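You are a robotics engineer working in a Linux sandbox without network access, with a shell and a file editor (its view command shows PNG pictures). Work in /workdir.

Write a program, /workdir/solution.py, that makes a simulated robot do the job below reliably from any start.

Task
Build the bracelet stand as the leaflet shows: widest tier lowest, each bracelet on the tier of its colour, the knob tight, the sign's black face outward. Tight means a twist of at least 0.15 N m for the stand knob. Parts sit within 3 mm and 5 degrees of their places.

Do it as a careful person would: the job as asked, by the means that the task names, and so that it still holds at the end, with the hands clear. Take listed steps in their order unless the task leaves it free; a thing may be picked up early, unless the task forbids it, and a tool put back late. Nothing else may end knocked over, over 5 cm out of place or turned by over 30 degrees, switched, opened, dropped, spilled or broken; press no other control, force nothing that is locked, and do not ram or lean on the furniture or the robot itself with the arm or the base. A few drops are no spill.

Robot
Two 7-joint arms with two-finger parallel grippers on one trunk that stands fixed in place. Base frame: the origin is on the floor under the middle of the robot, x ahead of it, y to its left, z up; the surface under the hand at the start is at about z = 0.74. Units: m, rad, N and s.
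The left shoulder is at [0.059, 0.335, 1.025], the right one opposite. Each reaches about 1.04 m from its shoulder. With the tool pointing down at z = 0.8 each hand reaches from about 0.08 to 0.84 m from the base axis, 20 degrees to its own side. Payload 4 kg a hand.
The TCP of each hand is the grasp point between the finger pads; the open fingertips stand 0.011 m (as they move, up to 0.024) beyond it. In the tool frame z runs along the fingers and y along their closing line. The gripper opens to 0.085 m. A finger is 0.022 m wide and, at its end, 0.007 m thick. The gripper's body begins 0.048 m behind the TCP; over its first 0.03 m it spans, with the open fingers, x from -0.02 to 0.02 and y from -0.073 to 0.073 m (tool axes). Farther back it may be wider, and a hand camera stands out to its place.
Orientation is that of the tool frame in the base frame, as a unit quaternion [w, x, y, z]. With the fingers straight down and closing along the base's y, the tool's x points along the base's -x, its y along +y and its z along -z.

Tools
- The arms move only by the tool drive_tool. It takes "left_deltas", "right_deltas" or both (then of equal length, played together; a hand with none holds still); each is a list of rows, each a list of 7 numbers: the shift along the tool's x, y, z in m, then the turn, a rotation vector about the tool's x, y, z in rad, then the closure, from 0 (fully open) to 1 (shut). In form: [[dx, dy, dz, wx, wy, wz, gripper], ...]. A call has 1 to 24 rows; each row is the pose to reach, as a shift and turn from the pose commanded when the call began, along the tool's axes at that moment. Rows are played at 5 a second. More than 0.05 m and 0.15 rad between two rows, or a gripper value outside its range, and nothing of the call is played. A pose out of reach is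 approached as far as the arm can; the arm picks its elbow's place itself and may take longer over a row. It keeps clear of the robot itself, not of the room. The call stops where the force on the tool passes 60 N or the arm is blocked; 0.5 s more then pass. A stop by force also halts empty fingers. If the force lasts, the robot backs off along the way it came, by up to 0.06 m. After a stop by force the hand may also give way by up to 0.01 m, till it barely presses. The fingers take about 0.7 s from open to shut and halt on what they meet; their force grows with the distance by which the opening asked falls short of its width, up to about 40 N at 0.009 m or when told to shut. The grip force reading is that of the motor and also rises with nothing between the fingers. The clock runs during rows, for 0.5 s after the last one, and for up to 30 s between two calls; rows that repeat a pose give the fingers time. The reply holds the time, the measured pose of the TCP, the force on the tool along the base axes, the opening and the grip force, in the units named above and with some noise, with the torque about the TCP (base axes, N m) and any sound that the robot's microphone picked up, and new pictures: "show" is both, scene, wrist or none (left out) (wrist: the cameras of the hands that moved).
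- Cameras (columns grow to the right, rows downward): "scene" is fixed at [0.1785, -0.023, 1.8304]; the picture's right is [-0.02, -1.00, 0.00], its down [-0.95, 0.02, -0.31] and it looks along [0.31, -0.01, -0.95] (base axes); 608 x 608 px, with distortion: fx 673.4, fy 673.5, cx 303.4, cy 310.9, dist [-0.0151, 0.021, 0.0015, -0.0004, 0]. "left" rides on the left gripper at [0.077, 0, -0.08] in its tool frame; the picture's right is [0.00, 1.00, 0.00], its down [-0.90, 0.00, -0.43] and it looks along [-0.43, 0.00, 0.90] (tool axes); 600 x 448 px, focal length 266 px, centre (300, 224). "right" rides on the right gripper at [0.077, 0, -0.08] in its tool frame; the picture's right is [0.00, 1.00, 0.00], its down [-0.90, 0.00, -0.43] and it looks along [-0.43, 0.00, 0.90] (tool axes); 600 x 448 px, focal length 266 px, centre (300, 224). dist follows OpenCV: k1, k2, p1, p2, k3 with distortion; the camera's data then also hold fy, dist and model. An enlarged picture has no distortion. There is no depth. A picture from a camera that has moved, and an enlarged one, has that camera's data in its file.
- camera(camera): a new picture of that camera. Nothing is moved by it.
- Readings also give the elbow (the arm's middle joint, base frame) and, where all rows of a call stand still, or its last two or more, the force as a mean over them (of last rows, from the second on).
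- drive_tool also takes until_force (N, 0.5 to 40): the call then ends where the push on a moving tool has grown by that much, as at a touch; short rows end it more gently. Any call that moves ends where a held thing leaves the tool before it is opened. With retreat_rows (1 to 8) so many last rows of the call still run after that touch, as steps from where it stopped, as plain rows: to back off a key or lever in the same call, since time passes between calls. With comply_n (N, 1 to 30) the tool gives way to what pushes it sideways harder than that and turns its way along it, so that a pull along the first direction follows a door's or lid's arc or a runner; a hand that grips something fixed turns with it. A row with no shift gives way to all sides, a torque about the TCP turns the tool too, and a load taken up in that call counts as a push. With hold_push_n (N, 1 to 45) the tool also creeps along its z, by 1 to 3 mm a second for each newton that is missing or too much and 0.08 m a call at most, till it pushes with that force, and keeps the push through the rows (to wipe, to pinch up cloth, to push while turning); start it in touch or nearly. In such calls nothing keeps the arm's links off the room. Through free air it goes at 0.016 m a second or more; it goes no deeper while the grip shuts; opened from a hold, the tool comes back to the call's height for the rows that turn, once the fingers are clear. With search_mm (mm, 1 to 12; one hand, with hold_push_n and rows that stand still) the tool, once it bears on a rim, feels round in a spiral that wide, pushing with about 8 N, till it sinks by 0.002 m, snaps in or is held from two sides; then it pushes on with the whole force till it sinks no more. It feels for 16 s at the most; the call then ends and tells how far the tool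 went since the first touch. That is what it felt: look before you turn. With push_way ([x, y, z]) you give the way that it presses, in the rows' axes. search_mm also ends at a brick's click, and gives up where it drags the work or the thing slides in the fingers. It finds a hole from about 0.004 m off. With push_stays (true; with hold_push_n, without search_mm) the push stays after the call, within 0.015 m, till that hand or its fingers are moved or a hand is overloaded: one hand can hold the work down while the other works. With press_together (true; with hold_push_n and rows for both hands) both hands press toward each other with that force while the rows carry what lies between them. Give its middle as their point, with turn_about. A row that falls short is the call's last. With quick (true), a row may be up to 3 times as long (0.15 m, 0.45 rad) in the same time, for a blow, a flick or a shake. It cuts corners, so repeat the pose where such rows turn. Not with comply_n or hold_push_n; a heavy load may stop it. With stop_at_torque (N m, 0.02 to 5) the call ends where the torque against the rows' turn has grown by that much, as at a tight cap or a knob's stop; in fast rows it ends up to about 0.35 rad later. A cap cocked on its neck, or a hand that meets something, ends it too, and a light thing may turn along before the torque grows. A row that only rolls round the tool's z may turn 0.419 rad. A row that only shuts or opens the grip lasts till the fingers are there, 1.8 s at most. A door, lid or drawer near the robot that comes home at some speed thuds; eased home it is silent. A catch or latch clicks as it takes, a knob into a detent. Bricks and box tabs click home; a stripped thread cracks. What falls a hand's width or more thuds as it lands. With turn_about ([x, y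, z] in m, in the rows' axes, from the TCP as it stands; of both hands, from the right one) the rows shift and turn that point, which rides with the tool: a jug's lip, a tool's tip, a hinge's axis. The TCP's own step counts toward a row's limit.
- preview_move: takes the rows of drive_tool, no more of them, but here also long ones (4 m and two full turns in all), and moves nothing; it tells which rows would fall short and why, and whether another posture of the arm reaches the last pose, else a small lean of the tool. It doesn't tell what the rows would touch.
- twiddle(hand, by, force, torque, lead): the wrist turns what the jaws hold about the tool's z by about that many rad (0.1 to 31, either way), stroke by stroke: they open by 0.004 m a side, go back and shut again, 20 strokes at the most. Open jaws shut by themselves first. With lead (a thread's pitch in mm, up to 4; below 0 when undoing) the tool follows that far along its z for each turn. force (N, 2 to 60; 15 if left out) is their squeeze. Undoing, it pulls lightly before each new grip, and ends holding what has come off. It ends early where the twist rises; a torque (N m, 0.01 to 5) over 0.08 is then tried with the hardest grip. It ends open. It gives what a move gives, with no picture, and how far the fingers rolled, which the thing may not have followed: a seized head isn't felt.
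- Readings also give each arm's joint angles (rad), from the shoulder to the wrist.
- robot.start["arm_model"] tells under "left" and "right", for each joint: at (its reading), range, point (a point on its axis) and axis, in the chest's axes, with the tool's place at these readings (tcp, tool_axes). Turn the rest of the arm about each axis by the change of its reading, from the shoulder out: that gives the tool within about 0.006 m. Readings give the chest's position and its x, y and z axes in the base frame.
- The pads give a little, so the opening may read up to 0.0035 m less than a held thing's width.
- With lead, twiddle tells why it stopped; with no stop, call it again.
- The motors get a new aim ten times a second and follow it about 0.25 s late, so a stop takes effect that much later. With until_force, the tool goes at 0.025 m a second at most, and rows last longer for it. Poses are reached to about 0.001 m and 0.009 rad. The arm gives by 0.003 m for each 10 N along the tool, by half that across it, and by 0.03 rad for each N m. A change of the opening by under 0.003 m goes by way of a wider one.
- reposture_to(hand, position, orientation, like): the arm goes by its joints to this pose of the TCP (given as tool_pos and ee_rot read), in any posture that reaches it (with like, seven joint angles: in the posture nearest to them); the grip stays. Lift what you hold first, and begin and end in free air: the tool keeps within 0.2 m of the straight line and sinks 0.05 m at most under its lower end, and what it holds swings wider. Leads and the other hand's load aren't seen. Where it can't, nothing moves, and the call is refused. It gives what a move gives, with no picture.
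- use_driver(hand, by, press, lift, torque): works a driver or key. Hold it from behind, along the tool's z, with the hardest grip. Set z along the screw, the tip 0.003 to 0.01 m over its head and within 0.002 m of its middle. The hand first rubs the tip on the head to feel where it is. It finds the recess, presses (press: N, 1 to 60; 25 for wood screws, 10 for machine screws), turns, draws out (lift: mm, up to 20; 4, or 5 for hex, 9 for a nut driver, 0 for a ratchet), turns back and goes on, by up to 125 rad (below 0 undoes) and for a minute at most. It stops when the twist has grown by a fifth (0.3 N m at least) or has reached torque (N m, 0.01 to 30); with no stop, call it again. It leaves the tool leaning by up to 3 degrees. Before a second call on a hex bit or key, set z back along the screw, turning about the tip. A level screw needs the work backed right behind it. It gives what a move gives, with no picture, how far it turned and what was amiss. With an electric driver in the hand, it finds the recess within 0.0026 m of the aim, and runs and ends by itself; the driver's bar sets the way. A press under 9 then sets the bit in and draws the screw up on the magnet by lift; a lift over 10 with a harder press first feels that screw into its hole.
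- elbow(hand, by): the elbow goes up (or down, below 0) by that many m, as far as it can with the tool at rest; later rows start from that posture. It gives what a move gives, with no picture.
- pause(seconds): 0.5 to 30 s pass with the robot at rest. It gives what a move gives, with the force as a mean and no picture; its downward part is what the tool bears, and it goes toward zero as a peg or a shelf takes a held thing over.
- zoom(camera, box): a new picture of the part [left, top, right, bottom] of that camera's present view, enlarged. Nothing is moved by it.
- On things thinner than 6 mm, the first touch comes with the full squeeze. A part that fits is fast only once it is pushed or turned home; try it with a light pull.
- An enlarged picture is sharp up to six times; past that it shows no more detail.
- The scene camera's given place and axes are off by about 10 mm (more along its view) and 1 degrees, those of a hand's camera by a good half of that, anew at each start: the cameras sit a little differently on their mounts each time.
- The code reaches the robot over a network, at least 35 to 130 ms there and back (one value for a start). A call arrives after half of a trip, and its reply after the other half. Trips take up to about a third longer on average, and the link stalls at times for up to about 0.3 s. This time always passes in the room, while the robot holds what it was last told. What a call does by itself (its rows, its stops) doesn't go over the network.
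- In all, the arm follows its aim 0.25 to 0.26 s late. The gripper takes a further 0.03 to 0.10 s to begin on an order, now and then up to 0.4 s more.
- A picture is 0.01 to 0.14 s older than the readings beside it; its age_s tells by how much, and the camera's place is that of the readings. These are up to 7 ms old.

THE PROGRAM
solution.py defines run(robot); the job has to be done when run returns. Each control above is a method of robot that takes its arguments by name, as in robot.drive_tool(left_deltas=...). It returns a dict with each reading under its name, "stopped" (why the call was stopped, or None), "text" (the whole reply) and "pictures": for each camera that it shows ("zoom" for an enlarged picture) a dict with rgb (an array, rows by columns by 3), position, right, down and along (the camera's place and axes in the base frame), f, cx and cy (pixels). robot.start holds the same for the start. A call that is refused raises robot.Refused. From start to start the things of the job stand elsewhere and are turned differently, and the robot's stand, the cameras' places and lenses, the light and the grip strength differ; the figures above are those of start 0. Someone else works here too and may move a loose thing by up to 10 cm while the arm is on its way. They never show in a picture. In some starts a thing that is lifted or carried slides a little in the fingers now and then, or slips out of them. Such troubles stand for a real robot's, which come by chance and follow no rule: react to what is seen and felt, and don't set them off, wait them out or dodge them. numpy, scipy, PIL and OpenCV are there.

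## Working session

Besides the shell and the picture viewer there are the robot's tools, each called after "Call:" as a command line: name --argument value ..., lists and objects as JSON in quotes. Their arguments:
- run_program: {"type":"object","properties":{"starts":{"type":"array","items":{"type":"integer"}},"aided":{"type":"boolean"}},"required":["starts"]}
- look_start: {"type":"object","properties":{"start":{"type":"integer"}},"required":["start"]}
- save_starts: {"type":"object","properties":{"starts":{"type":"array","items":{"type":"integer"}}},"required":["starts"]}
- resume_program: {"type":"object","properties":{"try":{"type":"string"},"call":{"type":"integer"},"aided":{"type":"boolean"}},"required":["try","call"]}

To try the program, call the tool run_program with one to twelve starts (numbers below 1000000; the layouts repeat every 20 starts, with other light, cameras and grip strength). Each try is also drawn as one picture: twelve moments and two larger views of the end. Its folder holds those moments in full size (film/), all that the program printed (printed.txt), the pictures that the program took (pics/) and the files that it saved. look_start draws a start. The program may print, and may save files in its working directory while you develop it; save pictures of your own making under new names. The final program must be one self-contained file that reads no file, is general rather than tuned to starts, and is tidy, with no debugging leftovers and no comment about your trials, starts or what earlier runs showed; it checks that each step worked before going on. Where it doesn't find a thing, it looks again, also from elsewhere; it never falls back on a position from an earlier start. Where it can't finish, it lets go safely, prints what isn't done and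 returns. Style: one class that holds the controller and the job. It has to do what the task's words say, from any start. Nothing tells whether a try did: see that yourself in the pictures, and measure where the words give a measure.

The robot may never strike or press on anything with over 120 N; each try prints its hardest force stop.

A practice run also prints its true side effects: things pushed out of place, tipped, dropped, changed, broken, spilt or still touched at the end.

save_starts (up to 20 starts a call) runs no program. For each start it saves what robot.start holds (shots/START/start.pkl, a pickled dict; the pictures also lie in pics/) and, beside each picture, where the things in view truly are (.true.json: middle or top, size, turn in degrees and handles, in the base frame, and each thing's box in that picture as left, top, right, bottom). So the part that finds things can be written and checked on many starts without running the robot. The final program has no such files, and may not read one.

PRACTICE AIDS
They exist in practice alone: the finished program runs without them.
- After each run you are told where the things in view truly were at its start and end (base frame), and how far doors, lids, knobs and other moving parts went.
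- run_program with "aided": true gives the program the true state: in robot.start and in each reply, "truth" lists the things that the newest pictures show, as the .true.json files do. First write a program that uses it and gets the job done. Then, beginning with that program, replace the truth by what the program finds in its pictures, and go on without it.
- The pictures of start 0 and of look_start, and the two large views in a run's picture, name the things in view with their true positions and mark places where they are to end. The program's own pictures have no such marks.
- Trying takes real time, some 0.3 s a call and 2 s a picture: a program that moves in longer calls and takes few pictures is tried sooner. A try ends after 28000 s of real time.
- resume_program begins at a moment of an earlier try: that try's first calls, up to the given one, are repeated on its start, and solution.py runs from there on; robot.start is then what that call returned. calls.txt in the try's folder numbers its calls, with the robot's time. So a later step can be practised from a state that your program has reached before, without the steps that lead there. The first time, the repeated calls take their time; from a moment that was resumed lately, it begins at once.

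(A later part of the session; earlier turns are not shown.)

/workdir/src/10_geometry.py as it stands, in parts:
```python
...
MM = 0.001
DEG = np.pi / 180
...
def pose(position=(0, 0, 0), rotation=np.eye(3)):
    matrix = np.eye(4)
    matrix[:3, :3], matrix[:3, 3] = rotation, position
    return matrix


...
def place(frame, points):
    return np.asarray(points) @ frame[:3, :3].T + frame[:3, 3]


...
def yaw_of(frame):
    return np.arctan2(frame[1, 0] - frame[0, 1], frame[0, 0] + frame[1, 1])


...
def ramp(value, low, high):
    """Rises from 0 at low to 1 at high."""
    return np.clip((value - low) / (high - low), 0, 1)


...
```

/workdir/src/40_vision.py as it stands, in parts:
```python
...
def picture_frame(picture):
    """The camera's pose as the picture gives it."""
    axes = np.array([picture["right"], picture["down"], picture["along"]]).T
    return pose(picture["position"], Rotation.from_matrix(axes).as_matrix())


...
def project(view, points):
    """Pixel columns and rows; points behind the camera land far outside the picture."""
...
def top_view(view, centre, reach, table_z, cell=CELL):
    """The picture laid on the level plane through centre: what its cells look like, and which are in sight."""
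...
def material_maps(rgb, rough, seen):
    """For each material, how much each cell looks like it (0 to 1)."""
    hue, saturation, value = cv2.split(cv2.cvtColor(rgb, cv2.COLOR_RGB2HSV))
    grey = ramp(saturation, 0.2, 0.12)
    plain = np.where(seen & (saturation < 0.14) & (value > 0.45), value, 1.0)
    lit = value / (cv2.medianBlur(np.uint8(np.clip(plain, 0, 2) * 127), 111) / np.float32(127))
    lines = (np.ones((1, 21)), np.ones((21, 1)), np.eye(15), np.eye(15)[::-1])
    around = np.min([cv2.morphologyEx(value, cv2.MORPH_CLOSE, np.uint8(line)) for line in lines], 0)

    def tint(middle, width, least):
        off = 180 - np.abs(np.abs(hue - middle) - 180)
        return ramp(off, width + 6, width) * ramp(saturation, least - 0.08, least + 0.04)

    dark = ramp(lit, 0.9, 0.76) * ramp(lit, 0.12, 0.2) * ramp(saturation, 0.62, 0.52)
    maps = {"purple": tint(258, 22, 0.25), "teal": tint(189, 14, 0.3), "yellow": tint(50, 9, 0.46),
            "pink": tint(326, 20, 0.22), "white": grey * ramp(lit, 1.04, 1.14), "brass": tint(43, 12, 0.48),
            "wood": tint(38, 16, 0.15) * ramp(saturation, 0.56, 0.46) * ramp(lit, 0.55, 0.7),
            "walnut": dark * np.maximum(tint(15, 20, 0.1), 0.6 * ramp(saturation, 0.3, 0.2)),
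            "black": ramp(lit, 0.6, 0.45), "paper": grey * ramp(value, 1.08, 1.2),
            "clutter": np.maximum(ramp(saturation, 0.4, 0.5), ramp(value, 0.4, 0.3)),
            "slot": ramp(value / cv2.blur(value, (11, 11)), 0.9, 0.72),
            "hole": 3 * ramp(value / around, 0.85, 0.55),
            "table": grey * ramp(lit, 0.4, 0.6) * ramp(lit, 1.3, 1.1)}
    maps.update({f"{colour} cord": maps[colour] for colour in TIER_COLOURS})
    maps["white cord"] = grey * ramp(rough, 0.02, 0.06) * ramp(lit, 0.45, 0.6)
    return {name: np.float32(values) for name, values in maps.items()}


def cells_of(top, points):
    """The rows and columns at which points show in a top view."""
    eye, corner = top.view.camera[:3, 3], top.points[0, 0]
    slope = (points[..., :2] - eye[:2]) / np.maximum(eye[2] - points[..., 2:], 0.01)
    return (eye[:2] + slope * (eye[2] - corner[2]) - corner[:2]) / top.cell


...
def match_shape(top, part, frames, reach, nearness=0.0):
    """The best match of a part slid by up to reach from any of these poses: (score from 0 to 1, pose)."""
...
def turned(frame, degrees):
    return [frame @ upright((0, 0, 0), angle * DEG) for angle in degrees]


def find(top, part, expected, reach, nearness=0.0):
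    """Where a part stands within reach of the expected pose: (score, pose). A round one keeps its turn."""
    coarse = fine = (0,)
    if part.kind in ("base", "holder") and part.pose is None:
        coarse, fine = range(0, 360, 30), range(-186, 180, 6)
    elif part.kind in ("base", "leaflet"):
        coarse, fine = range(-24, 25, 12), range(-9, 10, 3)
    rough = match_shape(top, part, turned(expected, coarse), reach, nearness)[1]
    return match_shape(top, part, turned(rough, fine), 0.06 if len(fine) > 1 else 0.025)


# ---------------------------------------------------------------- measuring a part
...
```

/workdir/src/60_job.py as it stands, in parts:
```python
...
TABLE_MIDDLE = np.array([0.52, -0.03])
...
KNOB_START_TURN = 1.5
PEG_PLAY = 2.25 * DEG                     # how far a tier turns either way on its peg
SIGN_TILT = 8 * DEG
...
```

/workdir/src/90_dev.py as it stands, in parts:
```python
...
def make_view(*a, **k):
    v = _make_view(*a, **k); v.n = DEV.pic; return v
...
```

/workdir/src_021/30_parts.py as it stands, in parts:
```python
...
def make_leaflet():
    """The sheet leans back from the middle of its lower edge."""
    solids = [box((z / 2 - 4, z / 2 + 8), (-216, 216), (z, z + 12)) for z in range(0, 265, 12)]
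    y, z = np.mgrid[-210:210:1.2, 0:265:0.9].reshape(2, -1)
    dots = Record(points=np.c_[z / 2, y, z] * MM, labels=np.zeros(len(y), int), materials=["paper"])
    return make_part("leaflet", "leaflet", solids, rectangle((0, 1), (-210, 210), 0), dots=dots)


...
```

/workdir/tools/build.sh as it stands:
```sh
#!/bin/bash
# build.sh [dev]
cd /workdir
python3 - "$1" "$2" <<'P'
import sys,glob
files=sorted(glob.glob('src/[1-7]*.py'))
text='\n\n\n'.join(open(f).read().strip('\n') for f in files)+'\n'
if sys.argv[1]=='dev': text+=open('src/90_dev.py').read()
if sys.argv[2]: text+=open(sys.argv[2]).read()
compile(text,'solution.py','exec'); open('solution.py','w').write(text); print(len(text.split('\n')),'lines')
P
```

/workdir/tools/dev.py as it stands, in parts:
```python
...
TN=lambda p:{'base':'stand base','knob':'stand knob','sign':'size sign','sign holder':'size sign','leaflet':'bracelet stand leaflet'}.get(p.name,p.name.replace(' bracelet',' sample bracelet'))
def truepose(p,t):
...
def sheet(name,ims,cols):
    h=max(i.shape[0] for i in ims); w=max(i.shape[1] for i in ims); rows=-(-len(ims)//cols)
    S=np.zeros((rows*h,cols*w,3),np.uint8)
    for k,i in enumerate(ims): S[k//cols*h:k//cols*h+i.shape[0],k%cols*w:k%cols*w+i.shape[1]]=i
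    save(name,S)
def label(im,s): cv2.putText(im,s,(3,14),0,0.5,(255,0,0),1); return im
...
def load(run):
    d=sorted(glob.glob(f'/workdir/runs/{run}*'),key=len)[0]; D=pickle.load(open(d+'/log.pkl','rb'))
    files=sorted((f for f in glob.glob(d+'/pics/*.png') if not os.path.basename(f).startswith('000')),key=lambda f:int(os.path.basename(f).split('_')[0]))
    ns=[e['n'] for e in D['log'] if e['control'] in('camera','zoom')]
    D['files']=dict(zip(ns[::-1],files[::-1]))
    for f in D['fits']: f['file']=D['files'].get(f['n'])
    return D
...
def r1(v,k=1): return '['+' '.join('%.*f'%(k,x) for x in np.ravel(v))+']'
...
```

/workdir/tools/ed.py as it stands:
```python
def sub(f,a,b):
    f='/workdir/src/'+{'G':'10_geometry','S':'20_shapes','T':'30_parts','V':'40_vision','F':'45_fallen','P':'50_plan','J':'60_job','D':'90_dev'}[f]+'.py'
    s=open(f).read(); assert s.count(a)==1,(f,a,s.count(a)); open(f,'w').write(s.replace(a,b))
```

View /tmp/s.png

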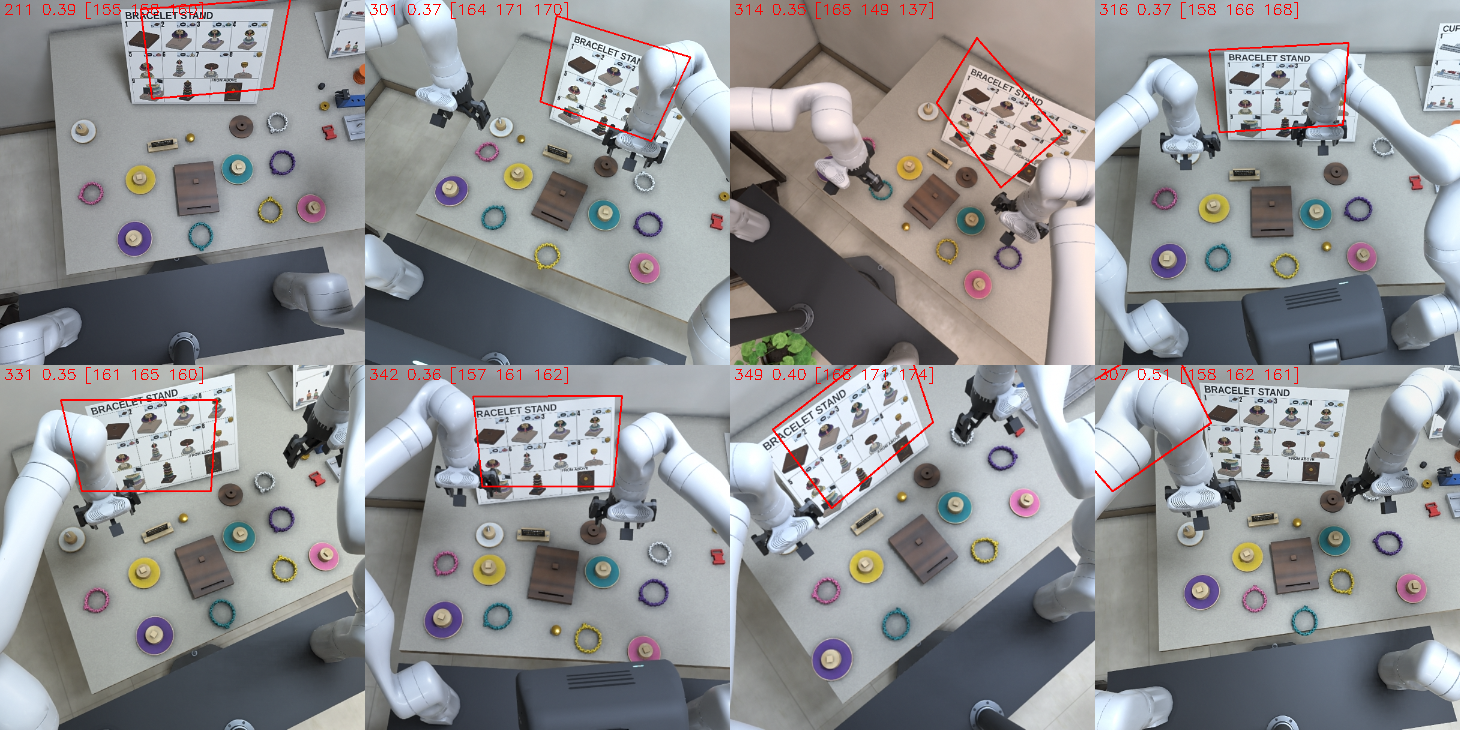

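```bash
cd /workdir && cat > /tmp/lf2.py <<'E'
exec(open('/workdir/tools/dev.py').read())
ims=[]
for d in ['/workdir/runs/020_start211']+sorted(glob.glob('/workdir/runs/019_start*'))[:3]:
    f='008'
    p=json.load(open(d+f'/pics/{f}_scene.json')); p['rgb']=cv2.imread(d+f'/pics/{f}_scene.png')[...,::-1]
    v=make_view(p,picture_frame(p)); top=top_view(v,np.r_[TABLE_MIDDLE,0.752],0.66,0.74); L=make_leaflet()
    sc,fr=find(top,L,pose((0.72,0,0.74)),0.3,0.5)
    Lg=pickle.load(open(d+'/log.pkl','rb'))['log']; e=[e for e in Lg if e['control']=='camera']
    t=e[0]['reply']['truth']; T={x['name']:x for x in (t if isinstance(t,list) else t['things'])}
    tp=truepose(L,T[TN(L)]); print(d,sc,r1(fr[:2,3]*1e3),np.degrees(yaw_of(fr)),r1(tp[:2,3]*1e3),np.degrees(yaw_of(tp)),T[TN(L)])
    m=np.uint8(np.dstack([top.maps['paper']*200+40*top.seen]*3))
    for F,c in((fr,(255,0,0)),(tp,(0,255,0))):
        cv2.polylines(m,[np.int32(cells_of(top,place(F,np.array([[0,-210,0],[0,210,0],[132,210,265],[132,-210,265]])*MM)))[:,::-1]],True,c,1)
    ims.append(cv2.resize(m[::-1,::-1].copy(),None,fx=0.55,fy=0.55))
sheet('/tmp/s.png',ims,4)
E
python3 /tmp/lf2.py
```

```text
Traceback (most recent call last):
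  File "/tmp/lf2.py", line 10, in <module>
    tp=truepose(L,T[TN(L)]); print(d,sc,r1(fr[:2,3]*1e3),np.degrees(yaw_of(fr)),r1(tp[:2,3]*1e3),np.degrees(yaw_of(tp)),T[TN(L)])
                  ~^^^^^^^
KeyError: 'bracelet stand leaflet'
```

View /tmp/s.png

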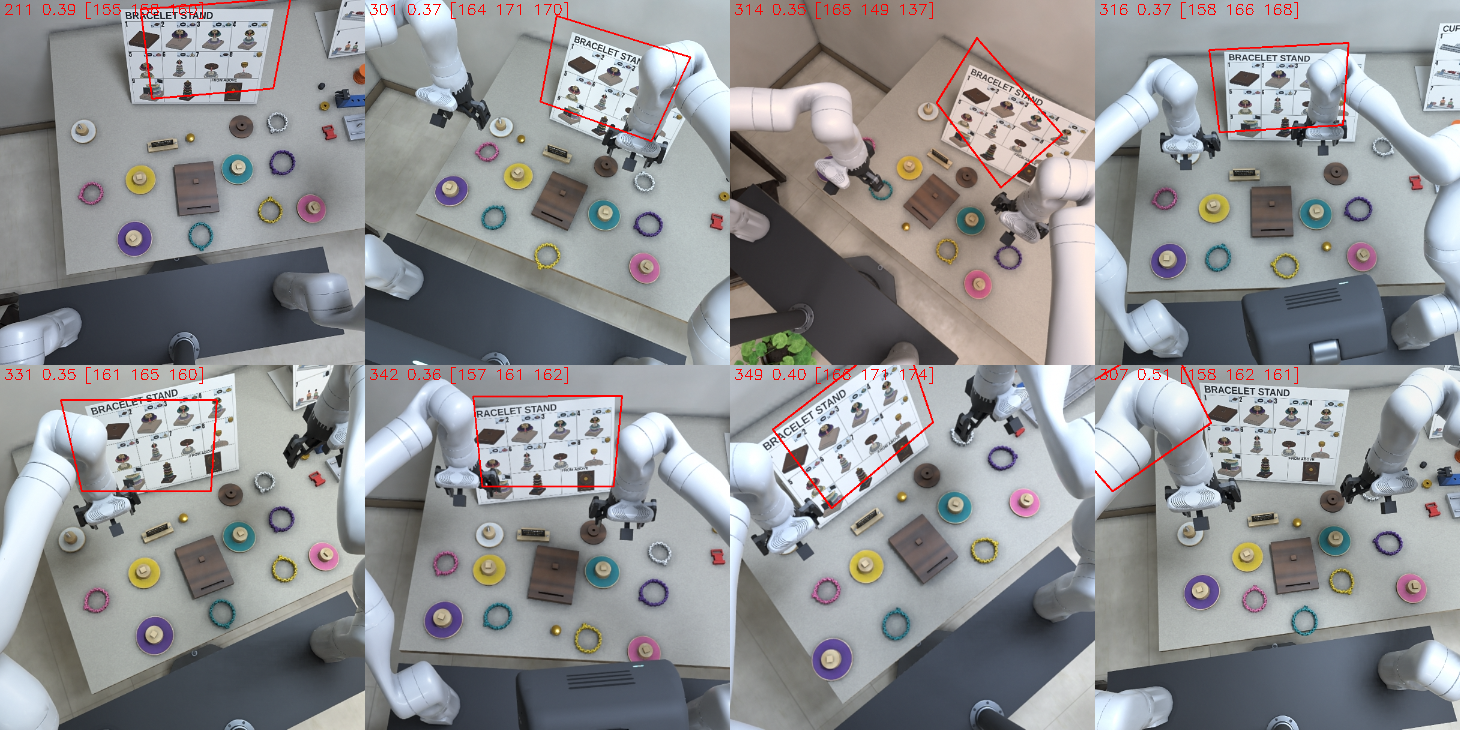

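```bash
cd /workdir && python3 - <<'E'
s=open('/tmp/lf2.py').read()
s=s.replace("tp=truepose(L,T[TN(L)]); print(d,sc,r1(fr[:2,3]*1e3),np.degrees(yaw_of(fr)),r1(tp[:2,3]*1e3),np.degrees(yaw_of(tp)),T[TN(L)])","tp=truepose(L,T[TN(L)]) if TN(L) in T else fr; print(d,sc,r1(fr[:2,3]*1e3),np.degrees(yaw_of(fr)),r1(tp[:2,3]*1e3),np.degrees(yaw_of(tp)),TN(L) in T)")
open('/tmp/lf2.py','w').write(s)
E
python3 /tmp/lf2.py
```

```text
/workdir/runs/020_start211 0.38753339648246765 [726.0 -226.0] -2.9999999999999996 [726.0 -226.0] -2.9999999999999996 False
/workdir/runs/019_start100 0.5556919574737549 [788.0 -64.0] 9.0 [788.0 -64.0] 9.0 False
/workdir/runs/019_start101 0.5325176119804382 [730.0 -38.0] -6.000000000000001 [730.0 -38.0] -6.000000000000001 FalseTraceback (most recent call last):
  File "/tmp/lf2.py", line 5, in <module>
    p=json.load(open(d+f'/pics/{f}_scene.json')); p['rgb']=cv2.imread(d+f'/pics/{f}_scene.png')[...,::-1]
                ~~~~^^^^^^^^^^^^^^^^^^^^^^^^^^^
FileNotFoundError: [Errno 2] No such file or directory: '/workdir/runs/019_start102/pics/008_scene.json'
```

```bash
cd /workdir && sed -i "s/\[:3\]:/[:2]:/" /tmp/lf2.py && python3 /tmp/lf2.py && python3 - <<'E'
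import json,glob
for s in (11,0,5):
    for f in glob.glob(f'/workdir/shots/{s}/pics/*scene.true.json'):
        t=json.load(open(f)); t=t if isinstance(t,list) else t['things']
        print(s,[ (x['name'],x['centre'],x['yaw']) for x in t if 'leaf' in x['name']])
E
```

```text
/workdir/runs/020_start211 0.38753339648246765 [726.0 -226.0] -2.9999999999999996 [726.0 -226.0] -2.9999999999999996 False
/workdir/runs/019_start100 0.5556919574737549 [788.0 -64.0] 9.0 [788.0 -64.0] 9.0 False
/workdir/runs/019_start101 0.5325176119804382 [730.0 -38.0] -6.000000000000001 [730.0 -38.0] -6.000000000000001 False
11 []
0 []
5 [('bracelet stand leaflet', [0.887, -0.09, 0.873], -101.0)]
```

View /tmp/s.png

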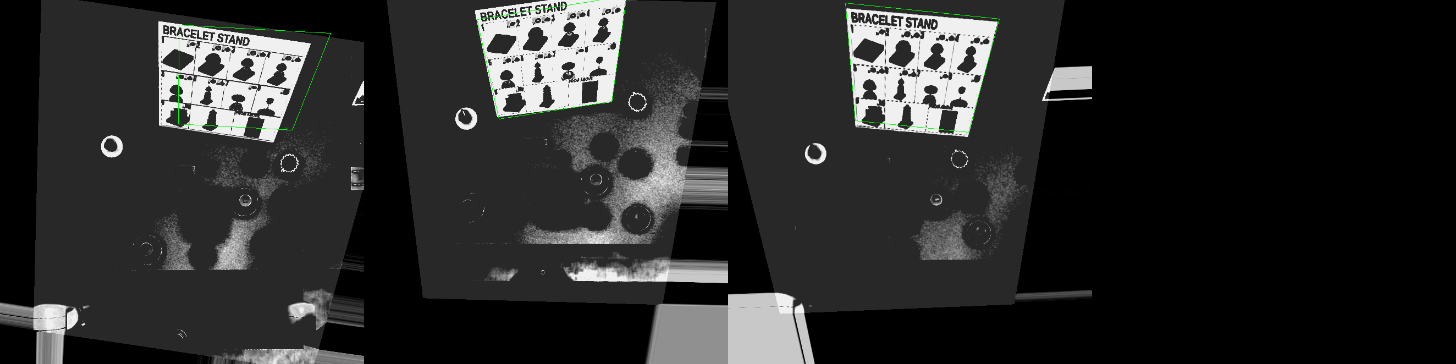

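```bash
cd /workdir && cat tools/ed.py && python3 - <<'E'
exec(open('/workdir/tools/ed.py').read())
sub('V','''"black": ramp(lit, 0.6, 0.45), "paper": grey * ramp(value, 1.08, 1.2),
''','''"black": ramp(lit, 0.6, 0.45),
            "paper": cv2.morphologyEx(grey * ramp(value, 1.12, 1.24), cv2.MORPH_CLOSE, np.ones((35, 35))),
''')
sub('V','''    rough = match_shape(top, part, turned(expected, coarse), reach, nearness)[1]
''','''    rough = match_shape(top, part, turned(expected, coarse), reach, nearness)[1]
    if part.kind == "leaflet":            # it is so tall that its outline changes with its place
        rough = match_shape(top, part, turned(pose(rough[:3, 3], expected[:3, :3]), coarse), 0.1)[1]
''')
E
cat > /tmp/lf3.py <<'E'
exec(open('/workdir/tools/dev.py').read())
import sys
ims=[];seen={}
for d in sorted(glob.glob('/workdir/runs/*_start*')):
    if os.path.exists(d+'/pics/008_scene.png'): seen[d.split('start')[-1]]=(d,'008')
items=list(seen.values())[::-1][:32]+[(f'/workdir/shots/{s}','000') for s in (301,314,316,331,342,349,307,305)]
for d,f in items:
    p=json.load(open(d+f'/pics/{f}_scene.json')); p['rgb']=cv2.imread(d+f'/pics/{f}_scene.png')[...,::-1]
    v=make_view(p,picture_frame(p)); top=top_view(v,np.r_[TABLE_MIDDLE,0.752],0.66,0.74); L=make_leaflet()
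    t0=time.time(); sc,fr=find(top,L,pose((0.72,0,0.74)),0.3,0.5); dt=time.time()-t0
    im=p['rgb'].copy()
    cv2.polylines(im,[np.int32(project(v,place(fr,np.array([[0,-210,0],[0,210,0],[132,210,265],[132,-210,265]])*MM)))],True,(255,0,0),2)
    ims.append(label(cv2.resize(im[:400],None,fx=0.33,fy=0.33,interpolation=cv2.INTER_AREA),'%s %.2f'%(d[-3:],sc)))
print(dt)
sheet('/tmp/s.png',ims,8)
E
python3 /tmp/lf3.py
```

```text
def sub(f,a,b):
    f='/workdir/src/'+{'G':'10_geometry','S':'20_shapes','T':'30_parts','V':'40_vision','F':'45_fallen','P':'50_plan','J':'60_job','D':'90_dev'}[f]+'.py'
    s=open(f).read(); assert s.count(a)==1,(f,a,s.count(a)); open(f,'w').write(s.replace(a,b))
1.0652165412902832
```

View /tmp/s.png

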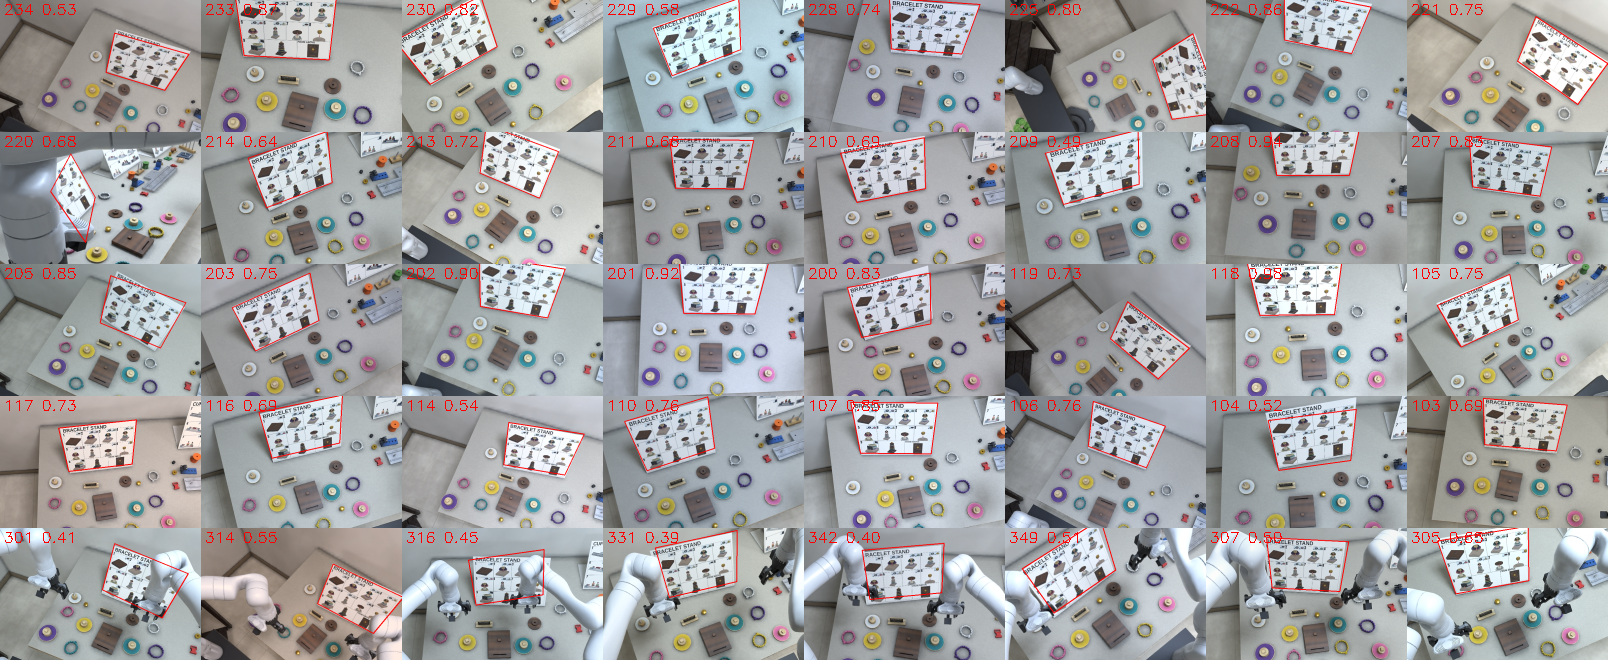

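```bash
cd /workdir && cat > /tmp/lf4.py <<'E'
exec(open('/workdir/tools/dev.py').read())
seen={}
for d in sorted(glob.glob('/workdir/runs/*_start*')):
    if os.path.exists(d+'/pics/008_scene.png'): seen[d.split('start')[-1]]=(d,'008')
for s in '234 229 214 209 114 104 118 208 211'.split():
    d,f=seen[s]
    p=json.load(open(d+f'/pics/{f}_scene.json')); p['rgb']=cv2.imread(d+f'/pics/{f}_scene.png')[...,::-1]
    v=make_view(p,picture_frame(p)); top=top_view(v,np.r_[TABLE_MIDDLE,0.752],0.66,0.74); out=[]
    for w,h in((210,265),(214,270),(216,276),(220,282)):
        L=make_leaflet(); y,z=np.mgrid[-w:w:1.2,0:h:0.9].reshape(2,-1); L.dots=Record(points=np.c_[z/2,y,z]*MM,labels=np.zeros(len(y),int),materials=['paper'])
        sc,fr=find(top,L,pose((0.72,0,0.74)),0.3,0.5); out.append('%.2f %s %.0f'%(sc,r1(fr[:2,3]*1e3,0),np.degrees(yaw_of(fr))))
    print(s,*out,sep=' | ')
E
python3 /tmp/lf4.py
```

```text
234 | 0.53 [758 -186] 9 | 0.66 [780 -186] 9 | 0.80 [766 -182] 9 | 0.86 [760 -184] 9
229 | 0.58 [648 -178] 3 | 0.72 [640 -180] 3 | 0.81 [636 -182] 3 | 0.79 [634 -184] 3
214 | 0.64 [764 -194] 3 | 0.76 [758 -206] 6 | 0.82 [754 -206] 9 | 0.82 [754 -210] 9
209 | 0.49 [672 -142] 3 | 0.58 [666 -154] 3 | 0.76 [656 -152] 3 | 0.83 [652 -154] 3
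114 | 0.54 [792 -188] 9 | 0.66 [778 -186] 9 | 0.76 [770 -186] 9 | 0.75 [776 -192] 12
104 | 0.52 [686 -182] 3 | 0.57 [706 -182] 3 | 0.59 [706 -184] 3 | 0.73 [726 -188] 6
118 | 0.98 [688 4] -3 | 0.96 [688 4] -3 | 0.96 [688 4] -3 | 0.94 [688 6] -3
208 | 0.94 [752 -88] 3 | 0.93 [752 -92] 3 | 0.92 [752 -92] 3 | 0.91 [754 -100] 6
211 | 0.66 [700 -156] -9 | 0.76 [714 -158] -9 | 0.96 [702 -160] -9 | 0.93 [694 -164] -9
```

```bash
cd /workdir && python3 - <<'E'
exec(open('/workdir/tools/ed.py').read())
sub('T','''(-216, 216), (z, z + 12)) for z in range(0, 265, 12)]
    y, z = np.mgrid[-210:210:1.2, 0:265:0.9].reshape(2, -1)''','''(-218, 218), (z, z + 12)) for z in range(0, 275, 12)]
    y, z = np.mgrid[-217:217:1.2, 0:278:0.9].reshape(2, -1)''')
sub('J','PEG_PLAY = 2.25 * DEG','PEG_PLAY = 2.35 * DEG')
E
cat /tmp/ov.py; timeout 500 python3 /tmp/ov.py 2>&1 | tail -30
```

```text
exec(open('/workdir/tools/dev.py').read())
import sys,resource,cProfile,pstats
class R:
    class Refused(Exception): pass
    def __init__(s,S): s.start=S
def builder(s,CAL=1):
    D=pickle.load(open(f'/workdir/runs/028_start{s}/views.pkl','rb')); b=StandBuilder(R(pickle.load(open(f'/workdir/shots/{s}/start.pkl','rb'))))
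    V=[Record(**{**v,'rgb':np.float32(v['rgb'])+1,'channels':{}}) for v in D['views']]
    T=D['truth']
    for pair in (V[:2],V[2:]):
        S=[];spots=[]
        for t in b.tiers:
            P=truepose(t,T[t.name]); spots.append(P[:3,3]+UP*FELT*MM)
            for v in pair:
                if in_picture(v,project(v,P[:3,3]),30):
                    f,sh=max((fit([v],t,shifted(P,np.r_[x,y,0]*MM),freedom(20,20,10),6*MM) for x in(-10,0,10) for y in(-10,0,10)),key=lambda r:r[1])
                    if sh>0.55: S.append((v,len(spots)-1,project(v,f[:3,3]+UP*FELT*MM)))
        step=adjust_camera(S,np.array(spots),(0.5*MM,0.1*MM),(4*MM,0.6*DEG))[0]
        for v in pair: v.camera=nudged(v.camera,step) if CAL else v.camera
    b.overlook=lambda h: V[1] if h=='left' else V[3]
    return b,V,D['truth']
if __name__=='__main__':
  for s in eval(sys.argv[1]):
    b,V,T=builder(s); t0=time.process_time()
    if len(sys.argv)>2: cProfile.run('b.scan([V[1],V[3]])','/tmp/prof'); pstats.Stats('/tmp/prof').sort_stats('tottime').print_stats(9)
    else: b.scan([V[1],V[3]])
    t1=time.process_time(); out=[]
    for rep in range(2):
        offs={p.name:(p.pose-truepose(p,T[TN(p)]))[:2,3]*1e3 for p in b.things if p.pose is not None and TN(p) in T}
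        m=np.median(list(offs.values()),0)
        out.append([p.name+' none' for p in b.things if p.pose is None]+['%s %.0f'%(n,np.linalg.norm(o)) for n,o in offs.items() if np.linalg.norm(o)>(40 if n=='leaflet' else 20)])
        if not rep: b.scan([V[1],V[3]])
    print(s,r1(m,0),out,'clutter',len(b.clutter),'cpu %.1f %.1f'%(t1-t0,time.process_time()-t1),'MB',resource.getrusage(0).ru_maxrss//1024,flush=True)
Traceback (most recent call last):
  File "/tmp/ov.py", line 23, in <module>
    for s in eval(sys.argv[1]):
                  ~~~~~~~~^^^
IndexError: list index out of range
```

```bash
cd /workdir && S=$(ls -d runs/028_start* | sed 's/.*start//' | tr '\n' ',') && timeout 500 python3 /tmp/ov.py "[$S]" 2>&1 | tail -30; tools/build.sh dev; cat tools/summ.sh
```

```text
12 [0 1] [['pink tier none'], ['pink tier none']] clutter 10838 cpu 18.1 11.2 MB 321
19 [0 0] [['white tier none'], ['white tier none']] clutter 23846 cpu 16.9 10.7 MB 343
220 [0 0] [[], []] clutter 20848 cpu 19.3 11.5 MB 351
311 [0 -0] [[], []] clutter 11619 cpu 19.4 11.0 MB 351
318 [0 -0] [[], []] clutter 13921 cpu 18.9 11.0 MB 351
327 [-0 -0] [[], []] clutter 10202 cpu 19.4 8.8 MB 351
354 [-0 1] [[], []] clutter 25676 cpu 15.8 9.8 MB 351
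356 [0 -1] [['purple tier none'], ['purple tier none']] clutter 10063 cpu 17.1 8.9 MB 351
368 [-0 -1] [[], []] clutter 15863 cpu 17.9 10.9 MB 351
374 [0 1] [[], []] clutter 19818 cpu 19.3 9.5 MB 353
Traceback (most recent call last):
  File "/tmp/ov.py", line 24, in <module>
    b,V,T=builder(s); t0=time.process_time()
          ~~~~~~~^^^
  File "/tmp/ov.py", line 7, in builder
    D=pickle.load(open(f'/workdir/runs/028_start{s}/views.pkl','rb')); b=StandBuilder(R(pickle.load(open(f'/workdir/shots/{s}/start.pkl','rb'))))
                  ~~~~^^^^^^^^^^^^^^^^^^^^^^^^^^^^^^^^^^^^^^^^^^^^^^
FileNotFoundError: [Errno 2] No such file or directory: '/workdir/runs/028_start4/views.pkl'
1973 lines
#!/bin/bash
# summ.sh RUN : errors and odd replies
for d in /workdir/runs/$1*; do echo "--- $(basename $d) $(grep 'end cpu' $d/dev.txt | cut -c1-60) reach:$(grep -c 'out of reach' $d/dev.txt) leant:$(grep -c 'leant' $d/dev.txt) work_in:$(grep -c ' work_in' $d/dev.txt) corr:$(grep -c '== .* False' $d/dev.txt)"; grep -E '!!|REFUSED|says' $d/dev.txt | sed -E 's/hardest press of base, trunk or arm so far: [0-9]+ N( \| )?//; s/drive_tool says: //' | grep -v -E 'fingers rolled.*strokes: [0-9]+$|first touch|torque asked|torque grew|out of reach|leant|says: *$|^ *[0-9]+ +[0-9.]+ *$|changed by as much|force on the' | cut -c1-${2:-110} | head -12; done
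```

Call:
run_program --starts '[220,311,318,327,354,356,204,206]' --aided true

```text
start 220: the program ran to its end; ended at 1486 s after 605 calls; force stops 0; side effects: none; picture: runs/029_start220/film.png
truly, at the start (base frame, m): stand base middle [0.456, -0.063, 0.757], turned -90.0 degrees; purple tier middle [0.427, 0.258, 0.761], turned -149.0 degrees; purple sample bracelet middle [0.59, -0.344, 0.749], turned 104.0 degrees; teal tier middle [0.523, -0.196, 0.761], turned -87.0 degrees; teal sample bracelet middle [0.409, 0.106, 0.749], turned -145.0 degrees; yellow tier middle [0.548, 0.1, 0.761], turned -74.0 degrees; yellow sample bracelet middle [0.399, -0.197, 0.749], turned 77.0 degrees; pink tier middle [0.392, -0.352, 0.761], turned -80.0 degrees; pink sample bracelet middle [0.677, 0.139, 0.749], turned -132.0 degrees; white tier middle [0.75, 0.271, 0.771], turned 135.0 degrees; white sample bracelet middle [0.808, -0.344, 0.749], turned 17.0 degrees; top disc middle [0.654, -0.228, 0.749], turned 97.0 degrees; size sign middle [0.658, 0.025, 0.77], turned -90.0 degrees; stand knob middle [0.606, -0.078, 0.75], turned 65.0 degrees; red buckle socket middle [0.621, -0.523, 0.746], turned -175.0 degrees
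truly, at the end (base frame, m): stand base middle [0.456, -0.063, 0.757], turned -90.0 degrees; purple tier middle [0.475, -0.063, 0.785], turned 179.0 degrees; purple sample bracelet middle [0.476, -0.064, 0.782], turned -3.0 degrees; teal tier middle [0.475, -0.063, 0.818], turned -91.0 degrees; teal sample bracelet middle [0.478, -0.063, 0.815], turned -1.0 degrees; yellow tier middle [0.475, -0.063, 0.851], turned -90.0 degrees; yellow sample bracelet middle [0.477, -0.064, 0.848], turned 0.0 degrees; pink tier middle [0.475, -0.063, 0.884], turned -90.0 degrees; pink sample bracelet middle [0.478, -0.063, 0.881], turned -1.0 degrees; white tier middle [0.475, -0.063, 0.927], turned 90.0 degrees; white sample bracelet middle [0.476, -0.064, 0.914], turned -1.0 degrees; top disc middle [0.475, -0.063, 0.938], turned 128.0 degrees; size sign middle [0.392, -0.064, 0.778], turned -90.0 degrees; stand knob middle [0.475, -0.063, 0.957], turned 79.0 degrees
The stand is built.

start 311: the program ran to its end; ended at 1464 s after 616 calls; force stops 0; side effects: none; picture: runs/029_start311/film.png
truly, at the start (base frame, m): stand base middle [0.399, -0.109, 0.757], turned -93.0 degrees; purple tier middle [0.273, 0.102, 0.761], turned -148.0 degrees; purple sample bracelet middle [0.44, -0.395, 0.749], turned 129.0 degrees; teal tier middle [0.443, -0.25, 0.761], turned -86.0 degrees; teal sample bracelet middle [0.251, -0.099, 0.749], turned 173.0 degrees; yellow tier middle [0.456, 0.061, 0.761], turned -87.0 degrees; yellow sample bracelet middle [0.296, -0.325, 0.749], turned -12.0 degrees; pink tier middle [0.282, -0.454, 0.761], turned 16.0 degrees; pink sample bracelet middle [0.435, 0.221, 0.749], turned 99.0 degrees; white tier middle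 [0.648, 0.227, 0.771], turned -87.0 degrees; white sample bracelet middle [0.578, -0.409, 0.749], turned 137.0 degrees; top disc middle [0.586, -0.291, 0.749], turned -91.0 degrees; size sign middle [0.558, -0.025, 0.77], turned -90.0 degrees; stand knob middle [0.569, -0.118, 0.75], turned -18.0 degrees; bracelet stand leaflet middle [0.785, -0.165, 0.873], turned -99.0 degrees
truly, at the end (base frame, m): stand base middle [0.399, -0.109, 0.757], turned -93.0 degrees; purple tier middle [0.418, -0.11, 0.785], turned 176.0 degrees; purple sample bracelet middle [0.419, -0.111, 0.782], turned -4.0 degrees; teal tier middle [0.418, -0.11, 0.818], turned -94.0 degrees; teal sample bracelet middle [0.421, -0.111, 0.815], turned -2.0 degrees; yellow tier middle [0.418, -0.111, 0.851], turned -93.0 degrees; yellow sample bracelet middle [0.42, -0.112, 0.848], turned -1.0 degrees; pink tier middle [0.418, -0.111, 0.884], turned 87.0 degrees; pink sample bracelet middle [0.421, -0.113, 0.881], turned -5.0 degrees; white tier middle [0.418, -0.111, 0.927], turned -93.0 degrees; white sample bracelet middle [0.419, -0.111, 0.914], turned -2.0 degrees; top disc middle [0.418, -0.11, 0.938], turned -55.0 degrees; size sign middle [0.335, -0.106, 0.778], turned -93.0 degrees; stand knob middle [0.418, -0.111, 0.957], turned -37.0 degrees; red buckle socket middle [0.521, -0.573, 0.746], turned -175.0 degrees
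The stand is built.

start 318: the program ran to its end; ended at 1851 s after 913 calls; force stops 0; side effects: none; picture: runs/029_start318/film.png
truly, at the start (base frame, m): stand base middle [0.402, -0.052, 0.757], turned -90.0 degrees; purple tier middle [0.301, 0.254, 0.761], turned 22.0 degrees; purple sample bracelet middle [0.434, -0.403, 0.749], turned -101.0 degrees; teal tier middle [0.449, -0.204, 0.761], turned -91.0 degrees; teal sample bracelet middle [0.238, -0.065, 0.749], turned 167.0 degrees; yellow tier middle [0.468, 0.12, 0.761], turned -82.0 degrees; yellow sample bracelet middle [0.31, -0.196, 0.749], turned -6.0 degrees; pink tier middle [0.301, -0.373, 0.761], turned 58.0 degrees; pink sample bracelet middle [0.445, 0.281, 0.749], turned 109.0 degrees; white tier middle [0.592, 0.273, 0.771], turned 150.0 degrees; white sample bracelet middle [0.687, -0.312, 0.749], turned 20.0 degrees; top disc middle [0.596, -0.182, 0.749], turned 89.0 degrees; size sign middle [0.558, 0.025, 0.77], turned -90.0 degrees; stand knob middle [0.61, 0.075, 0.75], turned 28.0 degrees; red buckle socket middle [0.521, -0.523, 0.746], turned -175.0 degrees; thumb nut middle [0.613, -0.53, 0.747], turned -90.0 degrees
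truly, at the end (base frame, m): stand base middle [0.402, -0.052, 0.757], turned -90.0 degrees; purple tier middle [0.421, -0.052, 0.785], turned -1.0 degrees; purple sample bracelet middle [0.424, -0.052, 0.782], turned -2.0 degrees; teal tier middle [0.422, -0.051, 0.818], turned -91.0 degrees; teal sample bracelet middle [0.424, -0.051, 0.815], turned -3.0 degrees; yellow tier middle [0.422, -0.052, 0.851], turned -90.0 degrees; yellow sample bracelet middle [0.425, -0.052, 0.848], turned 1.0 degrees; pink tier middle [0.422, -0.051, 0.884], turned 89.0 degrees; pink sample bracelet middle [0.424, -0.051, 0.881], turned -3.0 degrees; white tier middle [0.422, -0.051, 0.927], turned 89.0 degrees; white sample bracelet middle [0.426, -0.052, 0.914], turned -1.0 degrees; top disc middle [0.421, -0.051, 0.938], turned 121.0 degrees; size sign middle [0.558, 0.025, 0.77], turned -90.0 degrees; stand knob middle [0.522, -0.065, 0.75], turned 15.0 degrees; red buckle socket middle [0.521, -0.523, 0.746], turned -175.0 degrees
knob: it slipped out of the fingers
knob: the fingers didn't close on it
knob: no hand can get at it
knob: it can't be made out
knob: it doesn't show in its place
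knob: no hand can get at it
knob: no hand can get at it
Stopped: gave up on the knob. Not done: knob, sign

start 327: the program ran to its end; ended at 1780 s after 707 calls; force stops 0; side effects: none; picture: runs/029_start327/film.png
truly, at the start (base frame, m): stand base middle [0.394, -0.1, 0.757], turned -90.0 degrees; purple tier middle [0.352, 0.186, 0.761], turned 104.0 degrees; purple sample bracelet middle [0.427, -0.402, 0.749], turned 72.0 degrees; teal tier middle [0.458, -0.238, 0.761], turned -94.0 degrees; teal sample bracelet middle [0.225, -0.105, 0.749], turned -13.0 degrees; yellow tier middle [0.443, 0.038, 0.761], turned 109.0 degrees; yellow sample bracelet middle [0.324, -0.235, 0.749], turned -155.0 degrees; pink tier middle [0.277, -0.436, 0.761], turned 173.0 degrees; pink sample bracelet middle [0.309, 0.031, 0.749], turned -7.0 degrees; white tier middle [0.546, 0.21, 0.771], turned -125.0 degrees; white sample bracelet middle [0.61, -0.393, 0.749], turned -118.0 degrees; top disc middle [0.597, -0.258, 0.749], turned 92.0 degrees; size sign middle [0.558, -0.025, 0.77], turned -90.0 degrees; stand knob middle [0.533, -0.13, 0.75], turned 8.0 degrees; bracelet stand leaflet middle [0.79, -0.091, 0.873], turned -102.0 degrees; red buckle socket middle [0.521, -0.573, 0.746], turned -175.0 degrees
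truly, at the end (base frame, m): stand base middle [0.394, -0.1, 0.757], turned -90.0 degrees; purple tier middle [0.413, -0.1, 0.785], turned 89.0 degrees; purple sample bracelet middle [0.413, -0.1, 0.782], turned -3.0 degrees; teal tier middle [0.413, -0.1, 0.818], turned -90.0 degrees; teal sample bracelet middle [0.414, -0.099, 0.815], turned -2.0 degrees; yellow tier middle [0.413, -0.099, 0.851], turned 90.0 degrees; yellow sample bracelet middle [0.414, -0.1, 0.848], turned 2.0 degrees; pink tier middle [0.413, -0.099, 0.884], turned -180.0 degrees; pink sample bracelet middle [0.416, -0.099, 0.881], turned 0.0 degrees; top disc middle [0.413, -0.099, 0.938], turned 108.0 degrees; size sign middle [0.33, -0.1, 0.778], turned -90.0 degrees; stand knob middle [0.413, -0.099, 0.957], turned 28.0 degrees; red buckle socket middle [0.521, -0.573, 0.746], turned -175.0 degrees
purple tier: it sits off its place
pink tier: it slipped out of the fingers
The stand is built.

start 354: the program ran to its end; ended at 1539 s after 598 calls; force stops 0; side effects: none; picture: runs/029_start354/film.png
truly, at the start (base frame, m): stand base middle [0.508, -0.099, 0.757], turned -94.0 degrees; purple tier middle [0.381, 0.271, 0.761], turned -139.0 degrees; purple sample bracelet middle [0.509, -0.419, 0.749], turned 128.0 degrees; teal tier middle [0.536, -0.248, 0.761], turned -85.0 degrees; teal sample bracelet middle [0.43, 0.069, 0.749], turned 120.0 degrees; yellow tier middle [0.562, 0.042, 0.761], turned -76.0 degrees; yellow sample bracelet middle [0.401, -0.246, 0.749], turned -131.0 degrees; pink tier middle [0.376, -0.387, 0.761], turned -106.0 degrees; pink sample bracelet middle [0.53, 0.231, 0.749], turned 94.0 degrees; white tier middle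 [0.797, 0.134, 0.771], turned 175.0 degrees; white sample bracelet middle [0.646, -0.427, 0.749], turned -37.0 degrees; top disc middle [0.662, -0.145, 0.749], turned -105.0 degrees; size sign middle [0.658, -0.025, 0.77], turned -90.0 degrees; stand knob middle [0.38, -0.085, 0.75], turned 115.0 degrees; red buckle socket middle [0.621, -0.573, 0.746], turned -175.0 degrees; thumb nut middle [0.713, -0.58, 0.747], turned -90.0 degrees
truly, at the end (base frame, m): stand base middle [0.508, -0.099, 0.757], turned -94.0 degrees; purple tier middle [0.527, -0.1, 0.785], turned 176.0 degrees; purple sample bracelet middle [0.527, -0.1, 0.782], turned -6.0 degrees; teal tier middle [0.527, -0.101, 0.818], turned -94.0 degrees; teal sample bracelet middle [0.529, -0.101, 0.815], turned -6.0 degrees; yellow tier middle [0.527, -0.101, 0.851], turned -94.0 degrees; yellow sample bracelet middle [0.53, -0.102, 0.848], turned -4.0 degrees; pink tier middle [0.527, -0.101, 0.884], turned -93.0 degrees; pink sample bracelet middle [0.529, -0.102, 0.881], turned -5.0 degrees; white tier middle [0.527, -0.101, 0.927], turned 177.0 degrees; white sample bracelet middle [0.529, -0.1, 0.914], turned -3.0 degrees; top disc middle [0.526, -0.1, 0.938], turned -92.0 degrees; size sign middle [0.444, -0.096, 0.778], turned -94.0 degrees; stand knob middle [0.527, -0.101, 0.957], turned 75.0 degrees
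The stand is built.

start 356: the program ran to its end; ended at 975 s after 393 calls; force stops 0; side effects: none; picture: runs/029_start356/film.png
truly, at the start (base frame, m): stand base middle [0.431, 0.041, 0.757], turned -90.0 degrees; purple tier middle [0.285, 0.351, 0.761], turned 175.0 degrees; purple sample bracelet middle [0.433, -0.227, 0.749], turned 107.0 degrees; teal tier middle [0.422, -0.095, 0.761], turned -80.0 degrees; teal sample bracelet middle [0.29, 0.204, 0.749], turned -20.0 degrees; yellow tier middle [0.449, 0.22, 0.761], turned -72.0 degrees; yellow sample bracelet middle [0.26, 0.007, 0.749], turned 81.0 degrees; pink tier middle [0.281, -0.223, 0.761], turned 32.0 degrees; pink sample bracelet middle [0.484, 0.375, 0.749], turned 105.0 degrees; white tier middle [0.643, 0.313, 0.771], turned -66.0 degrees; white sample bracelet middle [0.649, -0.333, 0.749], turned -127.0 degrees; top disc middle [0.56, -0.169, 0.749], turned 82.0 degrees; size sign middle [0.558, 0.125, 0.77], turned -90.0 degrees; stand knob middle [0.314, -0.12, 0.75], turned -51.0 degrees; bracelet stand leaflet middle [0.78, -0.035, 0.873], turned -92.0 degrees; red buckle socket middle [0.521, -0.423, 0.746], turned -175.0 degrees
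truly, at the end (base frame, m): stand base middle [0.431, 0.041, 0.757], turned -90.0 degrees; purple tier middle [0.351, -0.4, 0.761], turned -143.0 degrees; purple sample bracelet middle [0.433, -0.227, 0.749], turned 107.0 degrees; teal tier middle [0.422, -0.095, 0.761], turned -80.0 degrees; teal sample bracelet middle [0.29, 0.204, 0.749], turned -20.0 degrees; yellow tier middle [0.449, 0.22, 0.761], turned -72.0 degrees; yellow sample bracelet middle [0.26, 0.007, 0.749], turned 81.0 degrees; pink tier middle [0.281, -0.223, 0.761], turned 32.0 degrees; pink sample bracelet middle [0.484, 0.375, 0.749], turned 105.0 degrees; white tier middle [0.643, 0.313, 0.771], turned -66.0 degrees; white sample bracelet middle [0.649, -0.333, 0.749], turned -127.0 degrees; size sign middle [0.558, 0.125, 0.77], turned -90.0 degrees; stand knob middle [0.314, -0.12, 0.75], turned -51.0 degrees; red buckle socket middle [0.521, -0.423, 0.746], turned -175.0 degrees; cuff loom bed middle [0.555, -0.7, 0.761], turned -90.0 degrees; long post middle [0.621, -0.515, 0.77], turned -95.0 degrees
purple tier: the stand isn't where it was
purple tier: the stand isn't where it was
purple tier: the stand isn't where it was
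purple tier: the stand isn't where it was
purple tier: the stand isn't where it was
purple tier: it sits off its place
purple tier: the stand isn't where it was
Stopped: gave up on the purple tier. Not done: purple tier, purple bracelet, teal tier, teal bracelet, yellow tier, yellow bracelet, pink tier, pink bracelet, white tier, white bracelet, top disc, knob, sign

start 204: the program ran to its end; ended at 1205 s after 500 calls; force stops 0; side effects: none; picture: runs/029_start204/film.png
truly, at the start (base frame, m): stand base middle [0.413, -0.097, 0.757], turned 90.0 degrees; purple tier middle [0.298, 0.22, 0.761], turned 0.0 degrees; purple sample bracelet middle [0.424, -0.482, 0.749], turned 175.0 degrees; teal tier middle [0.44, -0.3, 0.761], turned -1.0 degrees; teal sample bracelet middle [0.269, -0.127, 0.749], turned 73.0 degrees; yellow tier middle [0.366, 0.042, 0.761], turned -71.0 degrees; yellow sample bracelet middle [0.294, -0.299, 0.749], turned 94.0 degrees; pink tier middle [0.286, -0.442, 0.761], turned -157.0 degrees; pink sample bracelet middle [0.411, 0.201, 0.749], turned 85.0 degrees; white tier middle [0.575, 0.183, 0.771], turned 67.0 degrees; white sample bracelet middle [0.544, -0.435, 0.749], turned -153.0 degrees; top disc middle [0.575, -0.321, 0.749], turned 15.0 degrees; size sign middle [0.558, -0.025, 0.77], turned -90.0 degrees; stand knob middle [0.496, -0.213, 0.75], turned 6.0 degrees; red buckle socket middle [0.521, -0.573, 0.746], turned -175.0 degrees; thumb nut middle [0.613, -0.58, 0.747], turned -90.0 degrees
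truly, at the end (base frame, m): stand base middle [0.413, -0.097, 0.757], turned 90.0 degrees; purple tier middle [0.394, -0.097, 0.785], turned -3.0 degrees; purple sample bracelet middle [0.39, -0.096, 0.782], turned 177.0 degrees; teal tier middle [0.394, -0.097, 0.818], turned -2.0 degrees; teal sample bracelet middle [0.391, -0.097, 0.815], turned 177.0 degrees; yellow tier middle [0.394, -0.097, 0.851], turned -92.0 degrees; yellow sample bracelet middle [0.391, -0.096, 0.848], turned 180.0 degrees; pink tier middle [0.394, -0.096, 0.884], turned -91.0 degrees; pink sample bracelet middle [0.392, -0.097, 0.881], turned 178.0 degrees; white tier middle [0.394, -0.096, 0.927], turned 88.0 degrees; white sample bracelet middle [0.391, -0.096, 0.914], turned -180.0 degrees; top disc middle [0.393, -0.096, 0.938], turned 46.0 degrees; size sign middle [0.477, -0.097, 0.778], turned 89.0 degrees; stand knob middle [0.394, -0.096, 0.957], turned -10.0 degrees; red buckle socket middle [0.521, -0.573, 0.746], turned -175.0 degrees
The stand is built.

start 206: the program ran to its end; ended at 1260 s after 517 calls; force stops 0; side effects: none; picture: runs/029_start206/film.png
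truly, at the start (base frame, m): stand base middle [0.318, 0.046, 0.757], turned 94.0 degrees; purple tier middle [0.291, 0.347, 0.761], turned -86.0 degrees; purple sample bracelet middle [0.418, -0.242, 0.749], turned 123.0 degrees; teal tier middle [0.44, -0.091, 0.761], turned -90.0 degrees; teal sample bracelet middle [0.303, 0.199, 0.749], turned 1.0 degrees; yellow tier middle [0.446, 0.232, 0.761], turned -63.0 degrees; yellow sample bracelet middle [0.275, -0.123, 0.749], turned -128.0 degrees; pink tier middle [0.247, -0.316, 0.761], turned -127.0 degrees; pink sample bracelet middle [0.437, 0.38, 0.749], turned 116.0 degrees; white tier middle [0.584, 0.338, 0.771], turned 120.0 degrees; white sample bracelet middle [0.634, -0.253, 0.749], turned -3.0 degrees; top disc middle [0.556, 0.013, 0.749], turned 83.0 degrees; size sign middle [0.558, 0.125, 0.77], turned -90.0 degrees; stand knob middle [0.571, -0.179, 0.75], turned 114.0 degrees; red buckle socket middle [0.521, -0.423, 0.746], turned -175.0 degrees; thumb nut middle [0.613, -0.43, 0.747], turned -90.0 degrees
truly, at the end (base frame, m): stand base middle [0.318, 0.046, 0.757], turned 94.0 degrees; purple tier middle [0.299, 0.044, 0.785], turned -87.0 degrees; purple sample bracelet middle [0.296, 0.045, 0.782], turned -179.0 degrees; teal tier middle [0.299, 0.044, 0.818], turned -86.0 degrees; teal sample bracelet middle [0.297, 0.044, 0.815], turned -177.0 degrees; yellow tier middle [0.298, 0.044, 0.851], turned -86.0 degrees; pink tier middle [0.299, 0.044, 0.884], turned -176.0 degrees; pink sample bracelet middle [0.295, 0.044, 0.881], turned -176.0 degrees; white tier middle [0.298, 0.044, 0.927], turned 94.0 degrees; white sample bracelet middle [0.296, 0.044, 0.914], turned -172.0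 degrees; top disc middle [0.298, 0.044, 0.938], turned 59.0 degrees; size sign middle [0.381, 0.05, 0.778], turned 94.0 degrees; stand knob middle [0.298, 0.044, 0.957], turned 134.0 degrees; red buckle socket middle [0.521, -0.423, 0.746], turned -175.0 degrees; cuff loom bed middle [0.554, -0.7, 0.761], turned -90.0 degrees; long post middle [0.62, -0.515, 0.77], turned -95.0 degrees
The stand is built.
```

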